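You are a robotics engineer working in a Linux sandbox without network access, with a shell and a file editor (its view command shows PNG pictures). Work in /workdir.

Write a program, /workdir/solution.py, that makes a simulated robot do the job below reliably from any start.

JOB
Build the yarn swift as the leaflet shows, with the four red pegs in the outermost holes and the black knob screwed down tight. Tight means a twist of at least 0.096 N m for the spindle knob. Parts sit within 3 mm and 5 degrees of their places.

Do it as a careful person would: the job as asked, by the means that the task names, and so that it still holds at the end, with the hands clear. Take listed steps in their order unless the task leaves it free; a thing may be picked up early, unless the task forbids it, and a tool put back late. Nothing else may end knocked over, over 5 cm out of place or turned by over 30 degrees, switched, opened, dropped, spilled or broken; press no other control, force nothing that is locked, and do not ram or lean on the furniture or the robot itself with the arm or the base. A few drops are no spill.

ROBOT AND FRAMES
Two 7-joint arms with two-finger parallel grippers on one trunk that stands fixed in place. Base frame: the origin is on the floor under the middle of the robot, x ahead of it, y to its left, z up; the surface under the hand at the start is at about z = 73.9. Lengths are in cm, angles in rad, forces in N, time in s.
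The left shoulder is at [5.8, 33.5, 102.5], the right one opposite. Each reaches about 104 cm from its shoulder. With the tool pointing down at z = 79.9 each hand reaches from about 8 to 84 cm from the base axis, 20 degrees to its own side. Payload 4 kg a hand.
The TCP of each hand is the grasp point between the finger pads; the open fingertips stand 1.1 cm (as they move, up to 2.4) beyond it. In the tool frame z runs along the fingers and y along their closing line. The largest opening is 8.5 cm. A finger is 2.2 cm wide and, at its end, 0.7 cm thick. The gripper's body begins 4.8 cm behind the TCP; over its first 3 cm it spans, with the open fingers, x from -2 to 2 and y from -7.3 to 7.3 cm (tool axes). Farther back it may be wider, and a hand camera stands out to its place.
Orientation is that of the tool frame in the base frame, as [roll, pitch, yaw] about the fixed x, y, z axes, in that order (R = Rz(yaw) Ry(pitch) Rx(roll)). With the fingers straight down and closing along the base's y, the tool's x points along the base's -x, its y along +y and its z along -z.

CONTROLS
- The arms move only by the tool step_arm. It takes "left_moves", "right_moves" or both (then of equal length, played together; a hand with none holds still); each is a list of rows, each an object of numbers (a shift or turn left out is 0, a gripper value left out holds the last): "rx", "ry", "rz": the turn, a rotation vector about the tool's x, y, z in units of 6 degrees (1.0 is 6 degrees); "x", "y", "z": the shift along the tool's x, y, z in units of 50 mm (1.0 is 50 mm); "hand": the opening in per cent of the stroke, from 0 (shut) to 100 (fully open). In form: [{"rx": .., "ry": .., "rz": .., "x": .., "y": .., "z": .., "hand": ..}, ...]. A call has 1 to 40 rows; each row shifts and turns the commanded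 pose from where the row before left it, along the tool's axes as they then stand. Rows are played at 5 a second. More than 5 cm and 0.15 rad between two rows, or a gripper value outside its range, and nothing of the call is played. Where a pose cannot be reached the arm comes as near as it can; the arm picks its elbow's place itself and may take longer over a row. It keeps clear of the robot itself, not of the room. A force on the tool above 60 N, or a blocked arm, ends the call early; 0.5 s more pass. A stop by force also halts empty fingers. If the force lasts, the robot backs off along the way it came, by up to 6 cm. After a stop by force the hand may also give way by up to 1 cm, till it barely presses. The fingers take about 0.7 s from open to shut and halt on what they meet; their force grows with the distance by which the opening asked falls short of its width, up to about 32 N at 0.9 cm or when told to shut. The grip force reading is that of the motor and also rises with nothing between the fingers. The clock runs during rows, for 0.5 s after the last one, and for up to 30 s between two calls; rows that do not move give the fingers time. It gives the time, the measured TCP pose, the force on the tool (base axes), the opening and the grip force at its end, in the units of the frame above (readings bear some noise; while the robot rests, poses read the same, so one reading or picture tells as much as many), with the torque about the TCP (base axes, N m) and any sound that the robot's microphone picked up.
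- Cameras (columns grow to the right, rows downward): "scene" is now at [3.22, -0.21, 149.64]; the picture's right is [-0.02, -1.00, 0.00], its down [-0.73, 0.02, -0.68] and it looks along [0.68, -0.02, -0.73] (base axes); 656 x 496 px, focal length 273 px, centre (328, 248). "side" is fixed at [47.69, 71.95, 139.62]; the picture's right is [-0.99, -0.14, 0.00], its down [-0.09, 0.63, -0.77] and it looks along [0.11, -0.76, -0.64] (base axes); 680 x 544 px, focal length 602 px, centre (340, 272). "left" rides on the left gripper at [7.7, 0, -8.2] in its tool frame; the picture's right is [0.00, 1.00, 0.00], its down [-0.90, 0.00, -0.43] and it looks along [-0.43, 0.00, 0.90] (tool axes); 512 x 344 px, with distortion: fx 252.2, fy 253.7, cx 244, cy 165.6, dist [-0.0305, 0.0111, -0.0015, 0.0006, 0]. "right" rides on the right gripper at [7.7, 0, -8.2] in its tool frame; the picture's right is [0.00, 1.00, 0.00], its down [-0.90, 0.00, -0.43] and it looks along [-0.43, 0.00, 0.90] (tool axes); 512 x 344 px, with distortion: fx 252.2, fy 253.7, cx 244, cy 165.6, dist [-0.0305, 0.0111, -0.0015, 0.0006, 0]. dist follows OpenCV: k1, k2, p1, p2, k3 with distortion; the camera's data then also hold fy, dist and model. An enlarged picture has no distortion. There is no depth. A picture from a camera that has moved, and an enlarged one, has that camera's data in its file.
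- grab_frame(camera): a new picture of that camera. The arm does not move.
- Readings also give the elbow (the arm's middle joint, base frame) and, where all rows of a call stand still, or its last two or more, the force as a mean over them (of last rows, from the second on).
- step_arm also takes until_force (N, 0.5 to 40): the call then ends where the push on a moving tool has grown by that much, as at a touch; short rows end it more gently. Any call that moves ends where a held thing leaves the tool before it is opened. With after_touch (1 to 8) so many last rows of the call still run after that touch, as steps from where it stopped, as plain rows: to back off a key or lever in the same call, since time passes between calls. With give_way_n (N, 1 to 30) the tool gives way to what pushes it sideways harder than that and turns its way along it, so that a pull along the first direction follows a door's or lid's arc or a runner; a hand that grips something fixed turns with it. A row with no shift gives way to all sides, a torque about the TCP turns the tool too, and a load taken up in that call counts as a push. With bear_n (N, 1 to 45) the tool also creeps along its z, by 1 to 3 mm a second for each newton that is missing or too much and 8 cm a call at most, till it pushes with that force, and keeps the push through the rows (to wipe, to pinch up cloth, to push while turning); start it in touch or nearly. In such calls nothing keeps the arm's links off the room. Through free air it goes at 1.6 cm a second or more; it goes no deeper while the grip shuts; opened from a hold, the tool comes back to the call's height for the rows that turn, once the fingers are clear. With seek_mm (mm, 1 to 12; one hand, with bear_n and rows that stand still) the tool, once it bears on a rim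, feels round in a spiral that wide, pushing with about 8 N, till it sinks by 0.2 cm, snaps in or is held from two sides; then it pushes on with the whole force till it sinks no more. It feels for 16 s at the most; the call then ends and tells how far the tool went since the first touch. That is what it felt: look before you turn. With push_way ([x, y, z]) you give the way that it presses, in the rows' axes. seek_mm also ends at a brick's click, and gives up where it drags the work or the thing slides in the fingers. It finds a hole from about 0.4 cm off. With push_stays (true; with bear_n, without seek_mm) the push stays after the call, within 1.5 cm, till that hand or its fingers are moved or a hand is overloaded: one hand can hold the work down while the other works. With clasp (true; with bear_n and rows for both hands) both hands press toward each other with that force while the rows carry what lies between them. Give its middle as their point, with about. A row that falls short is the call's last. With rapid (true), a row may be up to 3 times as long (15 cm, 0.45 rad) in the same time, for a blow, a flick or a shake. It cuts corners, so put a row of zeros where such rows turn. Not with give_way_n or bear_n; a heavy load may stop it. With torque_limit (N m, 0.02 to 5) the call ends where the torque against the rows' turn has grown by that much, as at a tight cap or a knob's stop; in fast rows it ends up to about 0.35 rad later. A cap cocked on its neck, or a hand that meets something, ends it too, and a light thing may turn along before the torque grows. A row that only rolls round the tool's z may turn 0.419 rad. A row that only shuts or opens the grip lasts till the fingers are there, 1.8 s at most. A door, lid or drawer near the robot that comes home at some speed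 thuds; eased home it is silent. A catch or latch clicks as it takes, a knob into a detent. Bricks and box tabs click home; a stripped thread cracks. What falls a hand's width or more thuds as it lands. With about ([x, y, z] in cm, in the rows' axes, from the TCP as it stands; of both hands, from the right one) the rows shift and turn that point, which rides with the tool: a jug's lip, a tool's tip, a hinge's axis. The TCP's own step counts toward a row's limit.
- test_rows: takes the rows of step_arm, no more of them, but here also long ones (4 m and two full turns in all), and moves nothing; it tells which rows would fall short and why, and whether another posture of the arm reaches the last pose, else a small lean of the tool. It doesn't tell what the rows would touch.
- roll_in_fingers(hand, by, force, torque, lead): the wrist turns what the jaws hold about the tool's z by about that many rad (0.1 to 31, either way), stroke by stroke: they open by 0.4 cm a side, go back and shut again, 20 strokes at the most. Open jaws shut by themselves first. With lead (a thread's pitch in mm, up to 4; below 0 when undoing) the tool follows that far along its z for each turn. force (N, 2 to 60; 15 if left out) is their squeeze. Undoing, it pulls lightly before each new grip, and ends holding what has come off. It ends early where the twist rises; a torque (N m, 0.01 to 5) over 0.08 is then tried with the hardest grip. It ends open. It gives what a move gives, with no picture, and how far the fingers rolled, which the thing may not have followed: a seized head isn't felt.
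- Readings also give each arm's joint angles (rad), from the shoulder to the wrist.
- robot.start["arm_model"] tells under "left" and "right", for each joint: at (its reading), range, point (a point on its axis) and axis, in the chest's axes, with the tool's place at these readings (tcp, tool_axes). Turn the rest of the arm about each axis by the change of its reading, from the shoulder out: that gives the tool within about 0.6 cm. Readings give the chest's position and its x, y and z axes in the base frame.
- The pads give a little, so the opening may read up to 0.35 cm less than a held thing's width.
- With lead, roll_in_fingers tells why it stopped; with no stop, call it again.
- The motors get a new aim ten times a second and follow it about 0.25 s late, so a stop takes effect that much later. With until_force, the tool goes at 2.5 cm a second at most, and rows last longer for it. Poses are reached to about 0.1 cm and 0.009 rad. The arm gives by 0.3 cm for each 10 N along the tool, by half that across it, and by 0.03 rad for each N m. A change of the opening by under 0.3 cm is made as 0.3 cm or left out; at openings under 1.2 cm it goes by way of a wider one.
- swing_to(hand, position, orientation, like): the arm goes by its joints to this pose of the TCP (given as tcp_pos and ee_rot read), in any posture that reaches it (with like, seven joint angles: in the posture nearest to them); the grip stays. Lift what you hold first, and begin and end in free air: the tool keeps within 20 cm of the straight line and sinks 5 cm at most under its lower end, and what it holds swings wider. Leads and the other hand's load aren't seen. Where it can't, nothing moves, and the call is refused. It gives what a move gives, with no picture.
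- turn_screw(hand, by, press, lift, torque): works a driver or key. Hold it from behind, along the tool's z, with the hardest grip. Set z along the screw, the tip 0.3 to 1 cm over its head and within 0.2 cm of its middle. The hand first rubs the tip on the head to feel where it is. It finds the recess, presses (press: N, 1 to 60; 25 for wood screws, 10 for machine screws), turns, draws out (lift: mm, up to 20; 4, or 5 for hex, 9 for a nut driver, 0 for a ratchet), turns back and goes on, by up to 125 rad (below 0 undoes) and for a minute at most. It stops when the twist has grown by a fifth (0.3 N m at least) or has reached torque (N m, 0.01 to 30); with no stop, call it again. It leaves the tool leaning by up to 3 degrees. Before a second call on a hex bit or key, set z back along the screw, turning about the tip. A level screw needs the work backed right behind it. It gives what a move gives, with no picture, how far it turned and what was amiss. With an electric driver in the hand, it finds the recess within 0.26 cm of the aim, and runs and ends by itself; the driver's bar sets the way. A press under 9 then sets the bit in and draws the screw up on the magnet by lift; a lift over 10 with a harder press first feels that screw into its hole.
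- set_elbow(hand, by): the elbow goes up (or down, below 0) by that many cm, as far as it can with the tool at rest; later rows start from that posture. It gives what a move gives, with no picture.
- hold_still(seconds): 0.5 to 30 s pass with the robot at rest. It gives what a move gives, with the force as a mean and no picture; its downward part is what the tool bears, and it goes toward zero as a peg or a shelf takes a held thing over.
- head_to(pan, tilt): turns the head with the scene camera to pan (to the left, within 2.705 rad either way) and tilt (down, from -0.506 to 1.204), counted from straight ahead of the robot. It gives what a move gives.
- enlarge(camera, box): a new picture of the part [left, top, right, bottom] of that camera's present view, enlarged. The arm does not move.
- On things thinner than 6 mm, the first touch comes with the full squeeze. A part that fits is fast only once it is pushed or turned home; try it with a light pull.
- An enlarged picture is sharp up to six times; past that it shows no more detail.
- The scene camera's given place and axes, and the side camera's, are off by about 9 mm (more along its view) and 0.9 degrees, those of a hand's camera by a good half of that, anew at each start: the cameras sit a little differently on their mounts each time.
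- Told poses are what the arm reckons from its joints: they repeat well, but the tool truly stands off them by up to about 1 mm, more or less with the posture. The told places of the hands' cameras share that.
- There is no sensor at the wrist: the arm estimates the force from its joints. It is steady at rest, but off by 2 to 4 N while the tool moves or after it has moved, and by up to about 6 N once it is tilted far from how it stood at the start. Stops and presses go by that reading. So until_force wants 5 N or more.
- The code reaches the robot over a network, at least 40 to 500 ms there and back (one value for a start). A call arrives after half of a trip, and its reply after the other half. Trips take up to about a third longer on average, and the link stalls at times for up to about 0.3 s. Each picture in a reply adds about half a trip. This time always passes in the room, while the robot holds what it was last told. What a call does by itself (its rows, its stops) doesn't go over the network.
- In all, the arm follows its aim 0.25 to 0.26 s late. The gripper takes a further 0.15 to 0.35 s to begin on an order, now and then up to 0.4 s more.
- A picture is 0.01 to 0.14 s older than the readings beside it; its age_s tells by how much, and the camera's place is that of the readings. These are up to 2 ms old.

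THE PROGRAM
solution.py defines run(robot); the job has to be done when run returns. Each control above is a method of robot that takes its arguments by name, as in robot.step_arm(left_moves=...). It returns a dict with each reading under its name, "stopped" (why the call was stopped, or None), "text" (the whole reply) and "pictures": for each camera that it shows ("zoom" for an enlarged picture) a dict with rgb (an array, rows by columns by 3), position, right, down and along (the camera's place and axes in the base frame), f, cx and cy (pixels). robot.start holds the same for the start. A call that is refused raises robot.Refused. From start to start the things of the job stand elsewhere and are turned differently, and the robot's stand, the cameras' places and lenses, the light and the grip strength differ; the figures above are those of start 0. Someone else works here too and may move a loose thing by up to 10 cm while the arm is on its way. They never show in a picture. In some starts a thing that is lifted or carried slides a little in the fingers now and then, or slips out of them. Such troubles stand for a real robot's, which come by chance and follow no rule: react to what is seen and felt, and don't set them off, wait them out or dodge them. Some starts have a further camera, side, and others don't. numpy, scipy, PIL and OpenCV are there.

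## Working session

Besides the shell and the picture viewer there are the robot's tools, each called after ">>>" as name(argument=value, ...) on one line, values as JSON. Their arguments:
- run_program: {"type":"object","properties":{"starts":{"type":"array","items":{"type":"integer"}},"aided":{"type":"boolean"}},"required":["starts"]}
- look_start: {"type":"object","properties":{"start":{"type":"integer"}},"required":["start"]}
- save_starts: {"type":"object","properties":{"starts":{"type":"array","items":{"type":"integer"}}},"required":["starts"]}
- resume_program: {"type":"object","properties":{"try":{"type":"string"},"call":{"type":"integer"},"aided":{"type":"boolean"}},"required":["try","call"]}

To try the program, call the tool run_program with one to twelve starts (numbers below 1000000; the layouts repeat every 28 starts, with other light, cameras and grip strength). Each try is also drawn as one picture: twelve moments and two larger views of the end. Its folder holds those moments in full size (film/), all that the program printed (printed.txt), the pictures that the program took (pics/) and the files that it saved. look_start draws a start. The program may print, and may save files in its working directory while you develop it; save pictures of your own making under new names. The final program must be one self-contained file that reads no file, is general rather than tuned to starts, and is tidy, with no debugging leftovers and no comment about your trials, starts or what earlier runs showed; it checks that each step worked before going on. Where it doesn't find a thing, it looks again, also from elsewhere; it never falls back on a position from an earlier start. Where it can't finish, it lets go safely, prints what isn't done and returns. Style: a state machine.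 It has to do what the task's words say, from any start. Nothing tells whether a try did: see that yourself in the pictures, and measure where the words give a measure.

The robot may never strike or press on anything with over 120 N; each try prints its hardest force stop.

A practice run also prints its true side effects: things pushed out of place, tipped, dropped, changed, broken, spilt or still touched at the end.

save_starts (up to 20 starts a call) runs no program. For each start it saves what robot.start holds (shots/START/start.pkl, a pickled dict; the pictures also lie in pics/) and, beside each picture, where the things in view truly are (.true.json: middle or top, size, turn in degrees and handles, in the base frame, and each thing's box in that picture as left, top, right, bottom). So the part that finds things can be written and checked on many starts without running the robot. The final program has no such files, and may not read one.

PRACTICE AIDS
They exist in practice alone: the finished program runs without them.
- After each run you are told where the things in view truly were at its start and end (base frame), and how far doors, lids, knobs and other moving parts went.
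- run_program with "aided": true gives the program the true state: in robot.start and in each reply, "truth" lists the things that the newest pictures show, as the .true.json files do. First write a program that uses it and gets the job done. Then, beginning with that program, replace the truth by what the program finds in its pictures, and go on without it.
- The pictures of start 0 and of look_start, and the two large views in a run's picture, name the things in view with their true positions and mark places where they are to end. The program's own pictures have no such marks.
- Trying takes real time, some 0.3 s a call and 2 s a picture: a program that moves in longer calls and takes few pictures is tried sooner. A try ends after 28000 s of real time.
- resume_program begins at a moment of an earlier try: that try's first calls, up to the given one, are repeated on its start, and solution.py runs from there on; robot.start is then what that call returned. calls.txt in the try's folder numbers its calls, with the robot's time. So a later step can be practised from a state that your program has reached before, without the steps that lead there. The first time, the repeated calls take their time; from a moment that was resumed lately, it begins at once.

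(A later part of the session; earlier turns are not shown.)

```bash
cd /workdir && cat src/e_find.py src/f_arm.py
```

```text
# ---------------------------------------------------------------- the work place

CELL = 0.25  # cm a pixel in views from above
RIM_HEIGHT, RIM_WIDTH, TRAY_FLOOR = 0.45, 0.9, 0.6
BEHIND_TRAY = 15  # the hands keep within this of the tray's far side, clear of the leaflet

# Log of red over green, of blue over green and of brightness, each against the mat's: middle and spread.
COLOURS = {
    "mat": ((0, 0, 0), (0.08, 0.09, 0.5)),
    "foot": ((0.38, -0.18, 0.65), (0.17, 0.2, 0.35)),
    "pale": ((0.38, -0.16, 0.7), (0.17, 0.2, 0.35)),
    "dark": ((0.42, 0.0, 0.0), (0.2, 0.2, 0.35)),
    "collar": ((0.12, 0.22, 0.9), (0.14, 0.2, 0.4)),
    "knob": ((0.15, 0.24, -0.3), (0.14, 0.15, 0.7)),
    "peg": ((1.3, 0, -0.2), (0.42, 9, 0.9)),
}


def tones(rgb):
    logs = np.log(rgb + 6)
    return np.stack([logs[..., 0] - logs[..., 1], logs[..., 2] - logs[..., 1], np.log(rgb.mean(-1) + 6)], -1)


def likeness(against_mat, kind):
    middle, spread = COLOURS[kind]
    return np.exp(-0.5 * length((against_mat - middle) / spread) ** 2).astype(np.float32)


def plan_grid(centre, heading, half, cell=CELL):
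    """Places on a level rectangle, as a picture whose columns run along `heading`."""
    along, across = np.meshgrid(*[cell * np.arange(-int(size / cell), int(size / cell) + 1) for size in half],
                                indexing="ij")
    return centre + along[..., None] * level(heading) + across[..., None] * level(heading + np.pi / 2)


class Tray:
    """The green mat: its middle, the heading of its short side and its half sizes."""

    def __init__(self, view, height):
        grid = plan_grid((65, 0, height), 0, (40, 70))
        seen = tones(view.sample(view.project(grid)))
        red, blue = seen[..., 0], seen[..., 1]
        green = (red < 0.08) & (blue > -0.5) & (blue < -0.08) & (red + blue < -0.16)
        for _ in range(2):
            green = cv2.morphologyEx(green.astype(np.uint8), cv2.MORPH_OPEN, np.ones((3, 3)))
            count, labels, stats, _ = cv2.connectedComponentsWithStats(green)
            if count < 2:
                raise Setback("the tray is not in sight")
            mat = labels == 1 + stats[1:, cv2.CC_STAT_AREA].argmax()
            green = likeness(seen - np.median(seen[mat], axis=0), "mat") > 0.15
        corners = cv2.boxPoints(cv2.minAreaRect(grid[mat][:, :2].astype(np.float32)))
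        short, long = sorted(np.diff(corners[:3], axis=0), key=length)
        self.centre = np.r_[corners.mean(0), height]
        self.heading = nearest(bearing(short), 0, np.pi)
        self.half = np.array([length(short), length(long)]) / 2
        if not (11 < self.half[0] < 19 and 33 < self.half[1] < 48):
            raise Setback("the tray is not in sight")

    def grid(self, beyond, cell=CELL):
        return plan_grid(self.centre, self.heading, self.half + beyond, cell)

    def margin(self, points):
        """How far inside the rim the points lie."""
        return (self.half - abs((points - self.centre) @ turn(UP * self.heading))[..., :2]).min(-1)

    def floor(self, points):
        """The height of the mat, the rim or the table under the points."""
        margin = self.margin(points)
        return self.centre[2] + np.where(margin > 0, 0, np.where(margin > -RIM_WIDTH, RIM_HEIGHT, -TRAY_FLOOR))


class Obstacles:
    """The tray and things on it, as upright columns to keep clear of."""

    def __init__(self, tray, things):
        rows = np.array([column for thing in things for column in thing.columns()]).reshape(-1, 6)
        self.tray, self.starts, self.runs = tray, rows[:, :2], rows[:, 2:4] - rows[:, :2]
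        self.radii, self.tops = rows[:, 4], rows[:, 5]

    def beside(self, points):
        """How far each point lies outside each column, seen from above."""
        offsets = points[:, None, :2] - self.starts
        shares = np.clip((offsets * self.runs).sum(2) / np.maximum(length(self.runs) ** 2, 1e-9), 0, 1)
        return length(offsets - shares[..., None] * self.runs) - self.radii

    def room(self, points):
        """The least gap between the points and the columns, with some allowance for sideways errors."""
        behind = self.tray.half[0] + BEHIND_TRAY - ((points - self.tray.centre) @ level(self.tray.heading)).max()
        return np.maximum(self.beside(points) - 0.25, points[:, 2:] - self.tops).min(initial=behind)

    def ground(self, points, margin=0.0):
        """The height of the highest thing under each point, or within `margin` of it."""
        return np.maximum(self.tray.floor(points), ((self.beside(points) < margin) * self.tops).max(1, initial=0))

    def rise(self, points, margin):
        """How far the points have to go up to clear everything by `margin`."""
        return max(0.0, (self.ground(points, margin) + margin - points[:, 2]).max())


# ---------------------------------------------------------------- finding things

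SURE = 0.6  # the share of a part's outline that has to show

# Length, width and height of the patch that each thing makes.
PATCHES = {"foot": (14, 14, 2), "pale": (42, 3.2, 1.5), "dark": (42, 3.2, 1.5),
           "collar": (3.2, 3.2, 1), "knob": (3.2, 3.2, 1.7), "peg": (7, 1.6, 0.9)}
LOOK_ALIKES = {"peg": "peg", "knob": "dark"}


def sure(part):
    if part.quality < SURE:
        raise Setback(f"the {part.kind} is not seen clearly")
    return part


def patches(kind, view, tray, known, count):
    """Middles and headings of the likeliest patches of the kind's colour and size, apart from known things."""
    long, wide, height = PATCHES[kind]
    mat = tray.grid(-2, 2.0).reshape(-1, 3)
    mat = mat[view.shows(mat, known)]
    if len(mat) < 10:
        return []
    image = likeness(tones(view.rgb) - np.median(tones(view.sample(view.project(mat)[None]))[0], axis=0), kind)
    for part in known:
        for corners in (part.world(solid.corners) for solid in part.solids):
            if LOOK_ALIKES.get(kind) == part.kind and view.depth(corners).min() > 3:
                cv2.fillConvexPoly(image, cv2.convexHull(view.project(corners).round().astype(np.int32)), 0)
    grid = tray.grid(15) + UP * height
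    above = view.sample(view.project(grid), np.pad(image[1:-1, 1:-1], 1))
    offsets = plan_grid(np.zeros(3), tray.heading, [long / 2 + 1.75] * 2)
    headings = np.arange(0, np.pi, wide / long / 2) if long > wide else np.zeros(1)
    scores = []
    for heading in headings:
        along, across = abs(offsets @ level(heading)), abs(offsets @ level(heading + np.pi / 2))
        outside = np.hypot(np.maximum(along - (long - wide) / 2, 0), across) - wide / 2
        inner, outer = outside < -0.2, (outside > 0.4) & (outside < 1.5)
        scores.append(cv2.filter2D(above, -1, (inner / inner.sum() - outer / outer.sum()).astype(np.float32)))
    score, way = np.max(scores, axis=0), np.argmax(scores, axis=0)
    found = []
    while len(found) < count and score.max() > 0.12:
        peak = np.unravel_index(score.argmax(), score.shape)
        found.append((grid[peak], headings[way[peak]]))
        along, across = (abs((grid - grid[peak]) @ level(found[-1][1] + quarter)) for quarter in (0, np.pi / 2))
        score[(along < 0.7 * long) & (across < wide)] = 0
    return found


def attitudes(kind, heading):
    """The ways in which a kind of thing may rest, the usual one first: its axes and the height of its middle."""
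    def tipped(towards, angle=90):
        return turn(UP * towards) @ turn([0, angle * DEG, 0])

    if kind == "collar":
        return [(np.eye(3), COLLAR_HEIGHT / 2)] + [(tipped(step * 30 * DEG), 1.63) for step in range(6)]
    if kind == "knob":
        return ([(tipped(0, angle), KNOB_HEIGHT / 2) for angle in (0, 180)]
                + [(tipped(step * 30 * DEG, 82), 1.5) for step in range(12)])
    if kind == "peg":
        return [(np.eye(3), PEG_HEIGHT / 2 + 0.1), (tipped(heading), 0.88), (tipped(heading + np.pi), 0.88)]
    return [(np.eye(3), SPINDLE_TOP / 2)] if kind == "foot" else [(tipped(heading, 0), BAR_HEIGHT / 2)]


def settle(part, views, shift, hidden_by, height=0.3):
    """Fits a part that rests somewhere near where it is thought to be."""
    spread = (shift, shift, height)
    if isinstance(part, Bar):
        tilt = np.array([3 * height, 3 * height, 3 * shift]) * DEG
        return fit(part, views, spread, tilt, part.pose[:3, :3], hidden_by=hidden_by)
    if abs(part.axis[2]) > 0.99:
        return fit(part, views, spread, hidden_by=hidden_by)
    return fit(part, views, spread, (0, 5 * DEG, 10 * DEG), turn(UP * bearing(part.axis)), hidden_by=hidden_by)


def fit_whole_bar(bar, view, shift, axes):
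    """Fits a bar that may be a hole or more out of place along its length."""
    step = (HOLE_PLACES[1] - HOLE_PLACES[0]) * bar.pose[:3, 0]
    bar = fit(bar, [view], shift, [1.2 * DEG] * 3, axes)
    others = [fit(bar.moved(side * step), [view], [0.4] * 3, [0.5 * DEG] * 3) for side in (-1, 1)]
    return max([bar, *others], key=lambda part: part.quality)


def identify(kind, patch, view, tray, scale, known):
    """The best fitting part at a patch, resting on the first surface along that line of sight."""
    spot, heading = patch
    ground = Obstacles(tray, [thing for thing in known if thing.kind in ("foot", "pale", "dark")]).ground
    best = None
    for axes, height in attitudes(kind, heading):
        part = new_part(kind, pose(axes=axes), scale)
        seen_at = PATCHES[kind][2] if kind == "foot" else height * scale
        for base in sorted({*ground(line(spot, view.on_plane(view.project(spot), spot[2] + 10), 1.0))}):
            middle = view.on_plane(view.project(spot), base + seen_at)
            if abs(ground(middle[None], 0.5)[0] - base) < 1.1:
                there = part.moved(middle + UP * (height * scale - seen_at) - part.middle)
                there = settle(there, [view], 0.7, known, 1.2 if isinstance(part, Bar) else 0.4)
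                there.quality -= 0.06 * (not there.upright)
                best = there if best is None or there.quality > best.quality else best
        if best and best.quality > 0.72:
            break
    return best


def search(camera, whole, kind, tray, scale, known, doubted=()):
    """A thing of this kind that the camera sees apart from the known ones, or None."""
    found = patches(kind, whole, tray, known, 3)
    for patch in sorted(found, key=lambda patch: any(length((patch[0] - spot)[:2]) < 3 for spot in doubted)):
        long, wide, _ = PATCHES[kind]
        ends = patch[0] + np.outer((-1, 1), level(patch[1])) * (long - wide) / 2
        view = camera.look(np.vstack([around(end, wide / 2 + 1.5) for end in ends]))
        part = identify(kind, patch, view, tray, scale, known)
        if part and part.quality > SURE - 0.05:
            return part
    return None


# ---------------------------------------------------------------- the arms

class Stance(NamedTuple):
    """A pose of the tool with its fingers closing along a level line."""
    place: np.ndarray
    heading: float
    lean: float

    @property
    def tool(self):
        return pose(self.place, tool_axes(self.heading, self.lean))

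    def shifted(self, by):
        return self._replace(place=self.place + by)

    def at_least(self, height):
        return self.shifted(UP * max(0, height - self.place[2]))

    def way_to(self, goal, step, swing):
        turned = np.hypot(goal.heading - self.heading, goal.lean - self.lean)
        count = int(max(length(goal.place - self.place) / step, turned / swing)) + 1
        return [Stance(*(a + (b - a) * k / count for a, b in zip(self, goal))) for k in range(1, count + 1)]


class Arm:
    """One arm with its camera; `load` is the part that it holds, posed in the tool's frame."""
    REACH, HAND_LENGTH, ROLL = 71.0, 31.0, 130 * DEG

    def __init__(self, robot, side):
        self.robot, self.side, self.sign = robot, side, 1 if side == "left" else -1
        self.shoulder = np.array([6.0, 33.3 * self.sign, 102.5])
        self.rest = Stance(np.array([30.0, 55.0 * self.sign, 105.0]), np.pi + self.sign * 20 * DEG, 0.0)
        self.camera, self.mount, self.load = Camera(robot, side), None, None
        self.read(robot.start)

    def read(self, reply):
        place, angles, self.opening, joints = (np.array(reply[f"{self.side}_{name}"], float)
                                               for name in ("tcp_pos", "ee_rot", "width", "joint angles"))
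        self.tool = pose(place, Rotation.from_euler("xyz", angles).as_matrix())
        heading = nearest(bearing(self.tool[:3, 1]) - np.pi / 2, self.inward(place) - self.sign * joints[6])
        self.stance = Stance(place, heading, np.arcsin(self.tool[:3, 2] @ level(heading)))
        self.mount = seen_from(self.tool, self.camera.told) if self.mount is None else self.mount
        self.camera.told = self.tool @ self.mount
        self.camera.hidden_by = [Fingers(self.tool, self.opening)]
        return reply

    @property
    def held(self):
        return self.load.at(self.tool @ self.load.pose)

    @held.setter
    def held(self, part):
        self.load = part.at(seen_from(self.tool, part.pose))

    def span(self, point):
        return length((point - self.shoulder)[..., :2])

    def inward(self, point):
        """The heading at which the wrist's roll is in the middle of its range."""
        return bearing(point - self.shoulder) + np.pi

    def standing(self, place, heading, lean):
        return Stance(place, nearest(heading, self.inward(place)), lean)

    def stretch(self, stance):
        return length(stance.place - self.HAND_LENGTH * stance.tool[:3, 2] - self.shoulder)

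    def reaches(self, stance, rise=8.0):
        return (abs(stance.heading - self.inward(stance.place)) < self.ROLL
                and self.stretch(stance) > 28 and self.stretch(stance.shifted(UP * rise)) < self.REACH)

    def rows(self, stances, step, swing):
        rows, tool = [], self.tool
        for start, end in zip((self.stance, *stances), stances):
            for stance in start.way_to(end, step, swing):
                change, tool = seen_from(tool, stance.tool), stance.tool
                values = np.r_[change[:3, 3] / 5, turn_vector(change[:3, :3]) / (6 * DEG)]
                rows.append(dict(zip(("x", "y", "z", "rx", "ry", "rz"), values.tolist())))
        return rows

    def can_pass(self, *stances):
        reply = self.robot.test_rows(**{f"{self.side}_moves": self.rows(stances, 12, 0.5)[:40]})
        return "every row is in reach" in reply["text"]

    def play(self, rows, **options):
        return self.read(self.robot.step_arm(**{f"{self.side}_moves": rows}, **options))["stopped"]

    def move(self, *stances, step=3.0, touch=None):
        """Goes through the stances and comes to rest; with `touch` (N) it may stop short at a contact."""
        rows = self.rows(stances, step, 0.13) + [{"z": 0.0}] * 3
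        for first in range(0, len(rows), 40):
            stopped = self.play(rows[first:first + 40], **({"until_force": touch} if touch else {}))
            self.check_load()
            if stopped and touch:
                return
            if stopped:
                raise Setback(f"the {self.side} arm was stopped: {stopped}")
        if length(self.stance.place - stances[-1].place) > 1.2:
            raise Setback(f"the {self.side} arm fell short")

    def grip(self, opening):
        if abs(self.opening - opening) > 0.3:
            self.play([{"hand": 100 * opening / WIDE_OPEN}])

    def holds(self):
        return abs(self.opening - GRIPS[self.load.kind][1] * self.load.scale) < 0.5

    def check_load(self):
        if self.load and not self.holds():
            raise Setback(f"the {self.load.kind} is not in the hand")

    def wait(self, seconds):
        self.read(self.robot.hold_still(seconds=seconds))
```

```bash
cd /workdir && cat src/g_plan.py src/h_scene.py
```

```text
# ---------------------------------------------------------------- planning

LEANS = np.array([0, -8, -15, -22, -28, -34]) * DEG
TIPPING_LEANS = np.arange(-55, 36, 5) * DEG  # for a part that has to be tipped over on the way


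def opening_for(part):
    return GRIPS[part.kind][1] * part.scale + 1.5


def tipping(axis, heading):
    """The angle by which an axis leans from the upright toward the heading."""
    return np.arctan2(axis @ level(heading), axis[2])


class Planner:
    """Chooses how an arm takes a part and how it sets it down, among obstacles."""

    def __init__(self, obstacles, part):
        self.obstacles, self.part = obstacles, part
        self.hand = gripper_skin(opening_for(part))

    def strain(self, arm, stance, coming_from):
        """The cost of a stance; infinite where it is out of reach or the open hand has no room."""
        if not (arm.reaches(stance) and -56 * DEG < stance.lean < 37 * DEG):
            return np.inf
        room = self.obstacles.room(carried(stance.tool, self.hand))
        easy_lean = -15 * DEG if self.part.kind == "peg" else 0
        return np.inf if room < 0.05 else (
            ((stance.lean - easy_lean) / (20 * DEG)) ** 2 + 3 * max(0, 1.2 - room) ** 2
            + ((stance.heading - arm.inward(stance.place)) / (90 * DEG)) ** 2
            + 0.5 * min(abs(stance.heading - coming_from), 0.5))

    def grasp(self, arm, heading, lean, goal):
        """The stance that takes the part with the fingertips clear of the ground here and at the goal."""
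        part, axes = self.part, tool_axes(heading, lean)
        height, width, bite = np.array(GRIPS[part.kind]) * part.scale
        aside = BAR_GRIP * np.sign(part.pose[:3, 0] @ level(heading)) if isinstance(part, Bar) else 0
        point = carried(part.pose, (aside, 0, height))
        pads = point + np.outer((-0.5, 0.5), axes[:, 1]) * opening_for(part)
        depth = point[2] - max(part.shape[:, 2].min(), *self.obstacles.tray.floor(pads)) - 0.2
        if depth < 0.1 + 0.45 * abs(np.sin(2 * lean)):
            return None
        bite = min(bite, (depth - PAD * abs(np.sin(lean))) / np.cos(lean))
        if goal.upright and not part.upright:
            last_lean = min(abs(lean + tipping(part.axis, heading)), 1.0)
            bite = min(bite, (height - 0.2 - PAD * np.sin(last_lean)) / np.cos(last_lean))
        return arm.standing(point + axes[:, 2] * (bite - fingertip(width)), heading, lean)

    @staticmethod
    def placing(arm, load, goal, heading):
        """The stance near this heading in which the load comes to stand as the goal does."""
        lean = nearest(np.arctan2(-load.axis[0], -load.axis[2]) - tipping(goal.axis, heading), 0)
        if isinstance(load, Bar):
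            held = load.at(pose(axes=tool_axes(heading, lean)) @ load.pose)
            heading += nearest(goal.heading - held.heading, 0, np.pi)
        return arm.standing(goal.place - tool_axes(heading, lean) @ load.place, heading, lean)

    def placings(self, arm, load, goal, coming_from):
        """The possible placings with their costs, the best first."""
        stances = (self.placing(arm, load, goal, heading) for heading in goal.headings())
        costs = ((self.strain(arm, stance, coming_from), stance) for stance in stances)
        return sorted((entry for entry in costs if entry[0] < np.inf), key=lambda entry: entry[0])

    def transfers(self, arms, goal):
        """The possible ways to bring the part to the goal, as (cost, arm, grasp, placing), the best first."""
        found = []
        tipped = abs(self.part.axis[2] - goal.axis[2]) > 0.3
        for arm, lean in itertools.product(arms, TIPPING_LEANS if tipped else LEANS):
            grasps = filter(None, (self.grasp(arm, heading, lean, goal) for heading in self.part.headings()))
            costs = [(self.strain(arm, grasp, arm.stance.heading), grasp) for grasp in grasps]
            for cost, grasp in sorted(costs, key=lambda entry: entry[0])[:2]:
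                if cost < np.inf:
                    load = self.part.at(seen_from(grasp.tool, self.part.pose))
                    cost += 0.5 * (length(arm.stance.place - grasp.place) > 20)
                    found += [(cost + more, arm, grasp, placing)
                              for more, placing in self.placings(arm, load, goal, grasp.heading)[:1]]
        return sorted(found, key=lambda entry: entry[0])


def lookouts(arm, point, across, tray, things):
    """Stances from which the arm's camera sees a point from low down, best at right angles to `across`."""
    lean, slope = 25 * DEG, 0.32
    obstacles, hand, sights = Obstacles(tray, things), gripper_skin(WIDE_OPEN), point + ring(1.5, 1.0, 12)
    found = []
    for heading, distance in itertools.product(np.arange(36) * 10 * DEG, range(36, 72, 7)):
        eye = point + distance * (slope * UP - level(heading))
        stance = arm.standing(eye - tool_axes(heading, lean) @ arm.mount[:3, 3], heading, lean)
        on_own_side = arm.sign * (eye - point)[1] > 8
        if on_own_side and arm.reaches(stance, 0) and obstacles.room(carried(stance.tool, hand)) > 3.5:
            hidden = np.any([thing.hides(eye, sights) for thing in things], axis=0).mean()
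            found.append((4 * np.cos(heading - across) ** 2 + distance / 20 + 10 * hidden, stance))
    return [stance for _, stance in sorted(found, key=lambda entry: entry[0])]


def free_spots(obstacles, radius, cell):
    """Places on the mat with this much room round them."""
    spots = obstacles.tray.grid(-radius, cell).reshape(-1, 3)
    return spots[obstacles.beside(spots).min(1) > radius]


def best_cross(arms, tray, spot, scale, things):
    """The cost and heading of the best way for the pale arm to lie on a spindle at this spot."""
    loose = [thing for thing in things if thing.kind not in ("foot", "collar", "pale")]
    beside_pale = Obstacles(tray, loose).beside
    beside_dark = Obstacles(tray, [thing for thing in loose if thing.kind != "dark"]).beside
    pegs = np.array([thing.place for thing in things if thing.kind == "peg"])
    pegger = min(arms, key=lambda arm: arm.span(pegs).sum())
    costs = {}
    for heading in np.arange(0, np.pi, 5 * DEG):
        ways = level(heading), level(heading + np.pi / 2)
        ends = np.array([[spot - way * scale * BAR_LENGTH / 2, spot + way * scale * BAR_LENGTH / 2] for way in ways])
        gaps = np.array([beside(line(*pair, 1.0)).min() for beside, pair in zip((beside_pale, beside_dark), ends)])
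        holes = spot + (ends.reshape(4, 3) - spot) * 2 * HOLE_PLACES[-1] / BAR_LENGTH
        costs[heading] = (25 * np.sum(np.maximum(0, 5.5 - gaps) ** 2) + 1000 * (gaps.min() < 2.2)
                          + np.sum(np.maximum(0, pegger.span(holes) - 72) ** 2)
                          + np.sum(np.maximum(0, -tray.margin(holes)) ** 2))
    return min(zip(costs.values(), costs))


def best_spot(arms, tray, foot, things):
    """Where the foot should stand, so that every part can be brought there and the knob screwed from above."""
    def cost(spot):
        if min(arm.span(spot) for arm in arms) > 67:
            return np.inf
        spans = [min(max(arm.span(spot), arm.span(thing.place)) for arm in arms)
                 for thing in things if thing.kind in ("collar", "knob", "dark")]
        moving = length((spot - foot.place)[:2])
        return (best_cross(arms, tray, spot, foot.scale, things)[0] + np.sum(np.maximum(0, np.array(spans) - 72) ** 2)
                + (moving > 0) * (250 + 5 * moving))

    return min([foot.place, *free_spots(Obstacles(tray, things), FOOT_RADIUS * foot.scale + 1.2, 1.5)], key=cost)


# ---------------------------------------------------------------- the swift

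class Seat(NamedTuple):
    """Where a part goes: on which part, where in that part's frame, and how far in from the first touch."""
    base: str
    place: tuple
    depth: float

    def mouth(self, base):
        return base.world(self.place + UP * self.depth)


def on_spindle(height, recess=0.0):
    return Seat("foot", (0, 0, height), SPINDLE_TOP - recess - height)


def in_hole(bar, side):
    return Seat(bar, (side * HOLE_PLACES[-1], 0, BAR_HEIGHT - TENON), TENON)


SEATS = {  # in the leaflet's order
    "collar": on_spindle(FOOT_HEIGHT),
    "pale": on_spindle(FOOT_HEIGHT + COLLAR_HEIGHT),
    "dark": on_spindle(FOOT_HEIGHT + COLLAR_HEIGHT, BAR_HEIGHT / 2),
    "knob": on_spindle(SPINDLE_TOP - 0.5),
    "peg 1": in_hole("pale", -1), "peg 2": in_hole("pale", 1),
    "peg 3": in_hole("dark", -1), "peg 4": in_hole("dark", 1),
}
THREAD_PITCH, THREAD_LENGTH = 0.125, 0.78


def kind_of(name):
    return name.split()[0]


class Scene:
    """What is known of the kit: where the loose parts were last seen, and what is put together."""

    def __init__(self, tray, scale=1.0, bars=()):
        self.tray, self.scale = tray, scale
        self.loose = {bar.kind: Bar(bar.kind, bar.pose, scale) for bar in bars}
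        self.seated, self.tight, self.cross_heading = [], False, 0.0
        self.stands = []  # the block that the pegs come in
        self.doubted = []  # places at which a close look found nothing

    def missing(self):
        return [name for name in ("foot", *self.waiting()) if name not in self.loose]

    def waiting(self):
        return [name for name in SEATS if name not in self.seated]

    def forget(self, name):
        self.loose.pop(name, None)
        self.seated = [other for other in self.seated if other != name]

    def part(self, name):
        return self.on_seat(name) if name in self.seated else self.loose[name]

    def on_seat(self, name):
        seat = SEATS[name]
        place = self.part(seat.base).world(seat.place - UP * THREAD_LENGTH * (name == "knob" and self.tight))
        heading = self.cross_heading + (name == "dark") * np.pi / 2
        return new_part(kind_of(name), pose(place, turn(UP * heading)), self.scale)

    def things(self, *but):
        names = [*self.loose, *(self.seated if "foot" in self.loose else ())]
        return [self.part(name) for name in names if name not in but] + self.stands

    def obstacles(self, *but):
        return Obstacles(self.tray, self.things(*but))

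    def spots(self, name, near):
        """The part as it might rest on free places of the mat, the nearest places first."""
        part, obstacles = new_part(kind_of(name), pose(), self.scale), self.obstacles(name)
        headings = {"peg": (0, 45, 90, 135), "pale": (90, 82, 98), "dark": (90, 82, 98)}.get(part.kind, (0,))
        ways = [way for heading in headings for way in attitudes(part.kind, self.tray.heading + heading * DEG)]
        ways = list({axes.tobytes(): (axes, height) for axes, height in ways}.values())
        places = free_spots(obstacles, *((2.5, 1.5) if isinstance(part, Bar) else (4.5, 3.0)))
        for place, (axes, height) in itertools.product(sorted(places, key=lambda place: length(place - near)), ways):
            spot = part.at(pose(place + (UP * height - axes[:, 2] * part.height / 2) * self.scale, axes))
            if obstacles.beside(spot.shape).min() > 1 and self.tray.margin(spot.shape).min() > 0.5:
                yield spot


class Watcher:
    """The free hand's camera, standing to one side, where it sees how high a part stands over its seat."""

    def __init__(self, camera, seat, base, hidden_by):
        self.camera, self.seat, self.base, self.bias = camera, seat, base, np.zeros(3)
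        views = [self.look(base.shape), self.look(around(self.mouth, 4))]
        tilt = np.array([1, 2, 1.5]) * DEG * isinstance(base, Bar)
        self.base = sure(fit(base, views, [0.4] * 3, tilt, base.pose[:3, :3], hidden_by=hidden_by))

    @property
    def mouth(self):
        return self.seat.mouth(self.base)

    def look(self, points):
        view = self.camera.look(points - self.bias)
        view.told = pose(self.bias) @ view.told
        return view

    def agree_on(self, base):
        """From now on sees the seat just where another camera has measured it."""
        shift = self.seat.mouth(base) - self.mouth
        self.base, self.bias = self.base.moved(shift), self.bias + shift

    def follow(self, arm, others):
        """Measures the arm's load, and a base that may tip; returns the way from the load to the seat's mouth."""
        view, held, hidden_by = self.look(around(self.mouth, 3)), arm.held, others + arm.camera.hidden_by
        if isinstance(self.base, Bar):
            self.base = sure(fit(self.base, [view], [0.03] * 3, np.array([0.3, 0.7, 0.2]) * DEG,
                                 self.base.pose[:3, :3], hidden_by=[held, *hidden_by], tries=1))
        own_sight = tool_axes(arm.stance.heading, -tipping(arm.camera.told[:3, 3] - held.middle, arm.stance.heading))
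        arm.held = sure(fit(held, [view], (0.12, 0.02, 0.3), np.array([0.3, 3, 0.3]) * DEG, own_sight,
                            hidden_by=[self.base, *hidden_by], tries=1))
        return self.mouth - arm.held.place
```

```bash
cd /workdir && cat src/i_job.py
```

```text
# ---------------------------------------------------------------- the job

MAT_HEIGHT = 74.5  # a first guess, until the hand cameras have measured it
KNOB_TORQUE = 0.15  # N m
MOST_MISSES, MOST_SETBACKS = 3, 12


class State(enum.Enum):
    CALIBRATE, SURVEY, CHOOSE, FETCH, SET_DOWN, LINE_UP, INSERT, VERIFY, TIGHTEN, RECOVER, END = range(11)


class Builder:
    """The state machine: each state is the method of its name, which returns the next state."""

    def __init__(self, robot):
        self.robot, self.head = robot, Camera(robot, "scene")
        self.arms = [Arm(robot, "left"), Arm(robot, "right")]
        self.scene, self.calibrated = Scene(None), False
        self.arm, self.name = self.arms[0], "foot"  # the hand at work and its part
        self.spot = None  # that part's goal on the mat, if it is not to go on its seat yet
        self.watcher, self.misses = None, 0

    def run(self):
        state, setbacks = State.CALIBRATE, 0
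        while state is not State.END and setbacks <= MOST_SETBACKS:
            try:
                state = getattr(self, state.name.lower())()
            except (Setback, self.robot.Refused) as trouble:
                print(f"{state.name.lower()}: {trouble}")
                state, setbacks = State.RECOVER, setbacks + 1
        self.stand_down()
        undone = [f"seating the {name}" for name in self.scene.waiting()]
        undone += [] if self.scene.tight else ["tightening the knob"]
        print("Not done: " + ", ".join(undone) if undone else "The yarn swift is built.")

    # ------------------------------------------------------------ states

    def calibrate(self):
        """Measures the cameras' errors, the kit's scale and the mat's height on the two arms of the kit."""
        self.rest()
        self.robot.head_to(pan=0.0, tilt=0.85)
        self.head.error = np.eye(4)
        whole = self.head.look()
        self.scene = Scene(Tray(whole, MAT_HEIGHT))
        rough = [bar.at(pose(whole.on_plane(whole.project(bar.place), MAT_HEIGHT), turn(UP * bar.heading)))
                 for bar in self.bars_from_afar(whole)]
        bars = [self.calibrate_arm(arm, bar) for arm, bar in zip(self.arms, rough)]
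        scale, height = np.mean([(bar.scale, bar.place[2]) for bar in bars], axis=0)
        self.scene.scale = scale
        self.rest()
        whole = self.head.look()
        calibrate_head(whole, self.bars_from_afar(whole), bars)
        self.scene, self.calibrated = Scene(Tray(whole, height), scale, bars), True
        return State.SURVEY

    def survey(self):
        """With the hands clear, looks whether all is as it was left, and searches for what is missing."""
        scene, tray = self.scene, self.scene.tray
        self.rest()
        whole = self.head.look()
        self.confirm("foot")
        self.look_for(["foot"], self.head, whole)
        if "foot" in scene.loose:
            if "pale" in scene.seated:
                self.find_cross(whole)
            for name in SEATS:
                self.confirm(name)
        self.look_for(scene.missing(), self.head, whole)
        across = tray.half[1] * level(tray.heading + np.pi / 2)
        for arm, side in itertools.product(self.arms, (0.15, 0.75)):
            if scene.missing() and self.aim(arm, tray.centre + arm.sign * side * across, 0, -25 * DEG, 38):
                self.look_for(scene.missing(), arm.camera, arm.camera.look())
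        if scene.missing():
            raise Setback("not found: " + ", ".join(scene.missing()))
        scene.stands = scene.stands or [new_part("stand", part.pose, scene.scale) for part in scene.loose.values()
                                        if part.kind == "peg" and part.upright]
        return State.CHOOSE

    def choose(self):
        """Settles the next step, in the leaflet's order."""
        scene, foot, self.spot = self.scene, self.scene.loose["foot"], None
        if not scene.seated:
            spot = best_spot(self.arms, scene.tray, foot, scene.things("foot"))
            if length(spot - foot.place) > 1:
                self.name, self.spot = "foot", foot.at(pose(spot))
                return State.FETCH
        if "knob" in scene.seated and not scene.tight:
            self.name = "knob"
            return State.TIGHTEN
        if not scene.waiting():
            return State.END
        self.name = scene.waiting()[0]
        if self.name == "pale":
            scene.cross_heading = best_cross(self.arms, scene.tray, foot.place, scene.scale, scene.things())[1]
        if kind_of(self.name) == "peg":
            self.pair_peg_and_hole()
        if not self.transfers(self.name, self.goal()):
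            self.spot = self.stopover()
        return State.FETCH

    def fetch(self):
        """Goes over the part, looks until it is seen to keep still, and takes it."""
        for _ in range(6):
            before = self.scene.loose[self.name]
            self.arm, grasp = self.best_grasp()
            self.arm.grip(opening_for(before))
            self.travel(self.arm, grasp.shifted(UP * 7))
            part = self.sight()
            heading = min(part.headings(), key=lambda heading: abs(nearest(heading - grasp.heading, 0)))
            if length(part.middle - before.middle) < 0.3 and abs(nearest(heading - grasp.heading, 0)) < 0.2:
                break
        else:
            raise Setback(f"the {self.name} does not keep still")
        arm = self.arm
        self.reach_for(self.planner(part).grasp(arm, heading, grasp.lean, self.goal()) or grasp)
        arm.grip(0)
        closing = arm.tool[:3, 1]
        arm.held = part.moved(closing * ((arm.stance.place - part.middle) @ closing))
        self.scene.forget(self.name)
        arm.check_load()
        self.misses = 0
        return State.SET_DOWN if self.spot else State.LINE_UP

    def set_down(self):
        """Carries the load to its spot on the mat and lets go."""
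        stance = self.best_placing()
        self.travel(self.arm, stance)
        self.arm.move(stance, step=0.5, touch=8)
        self.let_go()
        self.travel(self.arm, self.arm.stance.shifted(UP * 7))
        self.sight()
        return State.SURVEY

    def line_up(self):
        """Carries the load to its seat and, seen from above and from the side, holds it just over the mouth."""
        arm, seat, stance = self.arm, SEATS[self.name], self.best_placing()
        clear_of_hole = (1.3 * UP + 5 * level(stance.heading)) * (arm.load.kind == "peg")
        self.travel(arm, stance.shifted(UP * (seat.depth + 1.2) + clear_of_hole))
        self.watcher = self.post_watcher()
        self.watcher.agree_on(self.measure(self.watcher.base))
        for gap in (1.2, 0.6):
            goal = self.goal()
            stance = Planner.placing(arm, arm.load, goal.moved(self.watcher.mouth - goal.place), stance.heading)
            arm.move(stance.at_least(arm.stance.place[2]), stance.shifted(UP * gap), step=0.7)
            self.watcher.follow(arm, self.scene.things(seat.base))
        return State.INSERT

    def insert(self):
        """Lowers the load in small steps for as long as it is seen to go in, then sets it home and lets go."""
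        arm, seat, watcher = self.arm, SEATS[self.name], self.watcher
        depth = seat.depth * self.scene.scale
        watched = depth if arm.load.kind == "peg" else min(depth, 0.5)
        raised = watcher.base.pose[2, 0] * seat.place[0]  # a peg at its other end tips an arm up
        raised *= raised > 0.25
        way = watcher.mouth - arm.held.place
        lowered = way[2]
        for _ in range(20):
            if lowered > watched + raised - 0.05 or lowered - way[2] > raised + 0.17:
                break
            aside = way * (1, 1, 0) * (way[2] < 0.1)
            step = min(0.2, watched + raised - lowered) * (length(aside) < 0.05 or way[2] < -0.3)
            arm.move(arm.stance.shifted(0.7 * aside - UP * step))
            way = watcher.follow(arm, self.scene.things(seat.base))
            lowered = max(lowered + step, way[2] - 0.05)
        if way[2] < watched - 0.22:
            arm.move(arm.stance.shifted(UP * (lowered + 1.5)), step=0.1)
            self.misses += 1
            if self.misses >= MOST_MISSES:
                raise Setback(f"the {self.name} does not go in")
            return State.LINE_UP
        home = arm.stance.shifted(UP * (watched - depth))
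        for _ in range(3):
            if arm.stance.place[2] - home.place[2] > 0.15:
                arm.move(home, step=0.5, touch=8)
        self.let_go()
        return State.VERIFY

    def verify(self):
        """Rises off the part and looks whether it sits where it should."""
        self.travel(self.arm, self.arm.stance.shifted(UP * 8))
        if not self.height_over_seat() < 0.25:
            raise Setback(f"the {self.name} is not seated")
        self.scene.forget(self.name)
        self.scene.seated.append(self.name)
        return State.SURVEY

    def tighten(self):
        """Screws the knob down until the twist rises, and looks whether it went down."""
        scene = self.scene
        self.arm = arm = min(self.arms, key=lambda arm: arm.span(self.goal().place))

        def grasp():
            return self.planner(self.goal()).grasp(arm, arm.inward(self.goal().place), 0, self.goal())

        self.rest(but=arm)
        arm.grip(opening_for(self.goal()))
        self.travel(arm, grasp().shifted(UP * 5))
        scene.loose["foot"] = sure(settle(scene.loose["foot"], [arm.camera.look()], 0.4, scene.things("foot"), 0.1))
        self.reach_for(grasp())
        for _ in range(5):
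            stopped = arm.read(self.robot.roll_in_fingers(hand=arm.side, by=31, force=15, torque=KNOB_TORQUE,
                                                          lead=10 * THREAD_PITCH))["stopped"]
            if stopped:
                break
        self.travel(arm, grasp().shifted(UP * 8))
        height = self.height_over_seat()
        if not height < 0.25:
            scene.forget("knob")
        if not (height < -THREAD_LENGTH / 2 and "twist" in (stopped or "")):
            raise Setback("the knob is not tight")
        scene.tight = True
        return State.SURVEY

    def recover(self):
        """After a setback: sets a load down, or notes its loss, and begins anew from what is seen."""
        arm = self.arm
        arm.wait(1.5)
        self.rest(but=arm)
        if arm.load and arm.holds():
            self.spot = next(filter(self.placings, self.scene.spots(self.name, arm.held.place)), None)
            return State.SET_DOWN if self.spot else State.END
        if arm.load:
            over_seat = not self.spot and length((arm.held.place - self.goal().place)[:2]) < 1.5
            self.let_go()
            if over_seat:
                return State.VERIFY
            self.scene.forget(self.name)
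        return State.SURVEY if self.calibrated else State.CALIBRATE

    def stand_down(self):
        """Sets down whatever is still held and takes the hands clear."""
        arm = self.arm
        try:
            if arm.load and arm.holds():
                drop = (arm.held.shape[:, 2] - self.scene.obstacles().ground(arm.held.shape)).min()
                arm.move(arm.stance.shifted(-UP * max(drop, 0)), step=0.5, touch=8)
            if arm.load:
                self.let_go()
            self.rest()
        except (Setback, self.robot.Refused) as trouble:
            print(f"The hands may not be clear: {trouble}")

    # ------------------------------------------------------------ choosing

    def goal(self):
        """The part at work, posed where it is to go."""
        return self.spot or self.scene.on_seat(self.name)

    def planner(self, part):
        return Planner(self.scene.obstacles(self.name), part)

    def transfers(self, name, goal):
        return Planner(self.scene.obstacles(name), self.scene.loose[name]).transfers(self.arms, goal)

    def placings(self, goal):
        return self.planner(goal).placings(self.arm, self.arm.load, goal, self.arm.stance.heading)

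    def best_grasp(self):
        for _, arm, grasp, placing in self.transfers(self.name, self.goal())[:8]:
            self.rest(but=arm)
            if arm.can_pass(grasp.shifted(UP * 7), grasp, placing.shifted(UP * 6), placing):
                return arm, grasp
        raise Setback(f"no hand can take the {self.name} where it is to go")

    def best_placing(self):
        for _, stance in self.placings(self.goal())[:8]:
            if self.arm.can_pass(stance.shifted(UP * 6), stance):
                return stance
        raise Setback(f"the hand cannot set the {self.name} down")

    def pair_peg_and_hole(self):
        """Takes the farther hole of an arm first, so that no peg is reached over, and the easiest peg for it."""
        scene, loose, waiting = self.scene, self.scene.loose, self.scene.waiting()
        arm = min(self.arms, key=lambda arm: arm.span(loose[self.name].place))
        holes = [name for name in waiting if SEATS[name].base == SEATS[self.name].base]
        self.name = max(holes, key=lambda name: arm.span(scene.on_seat(name).place))
        costs = {name: [way[0] for way in self.transfers(name, self.goal())] + [np.inf] for name in waiting}
        peg = min(waiting, key=lambda name: costs[name][0])
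        loose[self.name], loose[peg] = loose[peg], loose[self.name]

    def stopover(self):
        """A place and attitude on the mat by way of which the part can be brought to its seat."""
        part, goal = self.scene.loose[self.name], self.goal()
        if self.transfers(self.name, part):
            for spot in itertools.islice(self.scene.spots(self.name, (part.place + goal.place) / 2), 150):
                if self.planner(spot).transfers(self.arms, goal) and self.transfers(self.name, spot):
                    return spot
        raise Setback(f"there is no way to bring the {self.name} to its seat")

    # ------------------------------------------------------------ moving

    def travel(self, arm, goal):
        """Goes up, across and down, no higher than things on the way require; stays clear above the goal."""
        hand = np.vstack([gripper_skin(arm.opening)] + ([arm.load.shape] if arm.load else []))
        margin, obstacles = 1.2 if isinstance(arm.load, Turned) else 2.2, self.scene.obstacles()

        def clear_height(stance):
            rise = obstacles.rise(carried(stance.tool, hand), margin)
            return stance.place[2] + rise if rise else 0

        height = max(map(clear_height, [arm.stance, *arm.stance.way_to(goal, 1.5, 0.07)]))
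        for stance in (arm.stance.at_least(height), goal.at_least(height), goal.at_least(clear_height(goal))):
            if length(np.subtract(stance.tool, arm.tool)).max() > 0.1:
                arm.move(stance, step=2.5 if arm.load else 4.0)

    def reach_for(self, grasp):
        arm = self.arm
        arm.move(grasp.at_least(arm.stance.place[2] - 1), grasp, step=0.5, touch=12)
        if length(arm.stance.place - grasp.place) > 0.5:
            raise Setback(f"the hand met something above the {self.name}")

    def let_go(self):
        self.scene.loose[self.name], self.arm.load = self.arm.held, None
        self.arm.grip(opening_for(self.scene.loose[self.name]) - 0.4)

    def rest(self, but=None):
        mat = self.scene.tray.centre[2] if self.scene.tray else MAT_HEIGHT
        for arm in self.arms:
            if arm is not but and length(arm.stance.place - arm.rest.place) > 3:
                arm.move(arm.stance.at_least(mat + 19))
                arm.move(arm.rest, step=4.0)

    def aim(self, arm, point, swing, lean, distance):
        """Points the hand's camera at a point from well above all parts; False if the arm cannot."""
        heading, height = arm.inward(point) + swing, self.scene.tray.centre[2] + (19 if self.calibrated else 13)
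        place = point - tool_axes(heading, lean) @ carried(arm.mount, UP * distance)
        stance = arm.standing(place, heading, lean).at_least(height)
        self.rest(but=arm)
        if not (arm.reaches(stance, 0) and arm.can_pass(stance)):
            return False
        arm.move(stance, step=4.0)
        return True

    def post_watcher(self):
        """Sends the free hand to where it sees the seat from the side, across the line of the other's sight."""
        arm, seat, scene = self.arm, SEATS[self.name], self.scene
        free, base = self.arms[arm is self.arms[0]], scene.part(seat.base)
        stances = lookouts(free, seat.mouth(base), arm.stance.heading, scene.tray, scene.things(self.name))
        stance = next(filter(free.can_pass, stances[:12]), None)
        if not stance:
            raise Setback(f"the {free.side} hand finds no place to watch from")
        free.grip(WIDE_OPEN)
        self.travel(free, stance)
        hidden_by = scene.things(seat.base) + arm.camera.hidden_by + ([arm.held] if arm.load else [])
        return Watcher(free.camera, seat, base, hidden_by)

    # ------------------------------------------------------------ looking

    def bars_from_afar(self, whole):
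        """The two bars as they fit the uncalibrated head's pictures, from left to right."""
        bars = []
        for kind in ("pale", "dark"):
            for middle, heading in patches(kind, whole, self.scene.tray, [], 3):
                bar = Bar(kind, pose(middle - UP * PATCHES[kind][2], turn(UP * heading)), self.scene.scale)
                view = self.head.look(bar.shape)
                bar = fit_whole_bar(bar, view, (0.7, 0.7, 2.5), view.frame[:3, :3])
                if bar.quality > SURE:
                    bars.append(bar)
                    break
            else:
                raise Setback(f"the {kind} arm is not in sight")
        return sorted(bars, key=lambda bar: -bar.place[1])

    def calibrate_arm(self, arm, rough):
        """Looks at a bar from several sides, which gives the camera's error and the bar's place and scale."""
        arm.camera.error = np.eye(4)
        self.aim(arm, rough.middle, nearest(rough.heading + np.pi / 2 - arm.inward(rough.middle), 0, np.pi),
                 -20 * DEG, 38)
        view = arm.camera.look()
        first = sure(fit_whole_bar(rough, view, (0.8, 1.5, 1.3), rough.pose[:3, :3]))
        seen = [Edges(first, view, ()).match(0.06)]
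        bar = first = first.at(pose(first.place, turn(UP * first.heading)))
        end = min(Bar.holes[[1, 4]], key=lambda hole: abs(arm.span(bar.world(hole)) - 45))
        for point, swing, lean in ((end, 0, -35), (end, -100, 0), (end, 0, 12), (end, 100, 0), (end * 0, 0, -15)):
            if self.aim(arm, bar.world(point), swing * DEG, lean * DEG, 23):
                view = arm.camera.look(around(bar.world(point), 5))
                sighting = fit(bar, [view], (0.8, 0.8, 1), np.array([0.7, 0.7, 1.5]) * DEG, about=bar.world(point))
                if sighting.quality > SURE:
                    seen.append(Edges(sighting, view, ()).match(0.06))
                    bar = calibrate_hand(arm.camera, seen, first)
        if len(seen) < 5 or bar.quality < 0.7:
            raise Setback(f"the {arm.side} camera's views of the {bar.kind} arm do not agree")
        return bar

    def confirm(self, name):
        """Looks with the head at a loose part or a seated peg, and forgets it if it is plainly not there."""
        scene = self.scene
        if name in scene.loose or name in scene.seated and kind_of(name) == "peg":
            part, others = scene.part(name), scene.things(name)
            view = self.head.look(part.shape)
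            seen = settle(part, [view], 0.5, others, 0.5 if name in scene.seated else 0.2)
            if seen.quality < SURE and view.shows(part.shape, others).mean() > 0.4:
                scene.forget(name)
            elif seen.quality > SURE and name in scene.loose and length(seen.middle - part.middle) > 0.6:
                scene.loose[name] = seen

    def find_cross(self, whole):
        """Looks with the head how the arms have turned on the spindle."""
        scene = self.scene
        view = self.head.look(scene.part("pale").world(ring(BAR_LENGTH / 2, BAR_HEIGHT)))
        hints = [nearest(heading, scene.cross_heading, np.pi) for _, heading in patches("pale", whole, scene.tray, [], 2)]
        for scene.cross_heading in (scene.cross_heading, *hints):
            pale = scene.part("pale")
            seen = fit(pale, [view], [0.25] * 3, np.array([0.5, 1, 3]) * DEG, pale.pose[:3, :3],
                       hidden_by=scene.things("pale"))
            if seen.quality > SURE:
                break
        scene.cross_heading = nearest(sure(seen).heading, scene.cross_heading)

    def look_for(self, names, camera, whole):
        scene = self.scene
        for name in names:
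            if name in scene.missing():
                part = search(camera, whole, kind_of(name), scene.tray, scene.scale, scene.things(), scene.doubted)
                scene.loose.update({name: part} if part else {})

    def sight(self):
        """Measures the part at work from where the hand stands, and follows it if it was moved."""
        scene, camera = self.scene, self.arm.camera
        part = scene.loose.pop(self.name)
        views = [camera.look(), camera.look(np.vstack([part.world(part.focus), around(part.middle, 3)]))]
        seen = settle(part, views, 0.6, scene.things(), 0.5)
        if seen.quality < SURE:
            seen = search(camera, views[0], part.kind, scene.tray, scene.scale, scene.things())
        if not seen:
            scene.doubted.append(part.middle)
            raise Setback(f"the {self.name} is not where it was")
        scene.loose[self.name] = seen
        return seen

    def measure(self, base):
        """Measures the load and, in the same pictures, the base that it is to go on; returns the base."""
        arm, held, seat = self.arm, self.arm.held, SEATS[self.name]
        others = self.scene.things(seat.base)
        views = [arm.camera.look(), arm.camera.look(np.vstack([held.world(held.focus), around(seat.mouth(base), 2)]))]
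        tipped = 1 if held.kind in ("collar", "knob") else 4
        for play in (1, 3):
            seen = fit(held, views, (0.25 * play, 0.1, 0.3 * play), np.array([0.5, tipped * play, 0.7]) * DEG,
                       arm.tool[:3, :3], arm.stance.place, others)
            if seen.quality > SURE:
                break
        arm.held = sure(seen)
        tilt = np.array([0.3, 0.3, 1]) * DEG * isinstance(base, Bar)
        return sure(fit(base, views, (0.4, 0.4, 0.15), tilt, about=seat.mouth(base), hidden_by=[seen, *others]))

    def height_over_seat(self):
        """How far over its seat the part at work is seen to stand from the side; infinite if it is not there."""
        watcher, seat, goal = self.post_watcher(), SEATS[self.name], self.goal()
        goal = goal.at(watcher.base.pose @ seen_from(self.scene.part(seat.base).pose, goal.pose))
        view = watcher.look(np.vstack([goal.world(goal.focus), around(goal.place, 3)]))
        seen = settle(goal, [view], 0.3, [watcher.base, *self.scene.things(self.name, seat.base)], 0.5)
        miss = seen.place - goal.place
        return miss[2] if seen.quality > SURE and length(miss[:2]) < 0.4 else np.inf


def run(robot):
    Builder(robot).run()
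```

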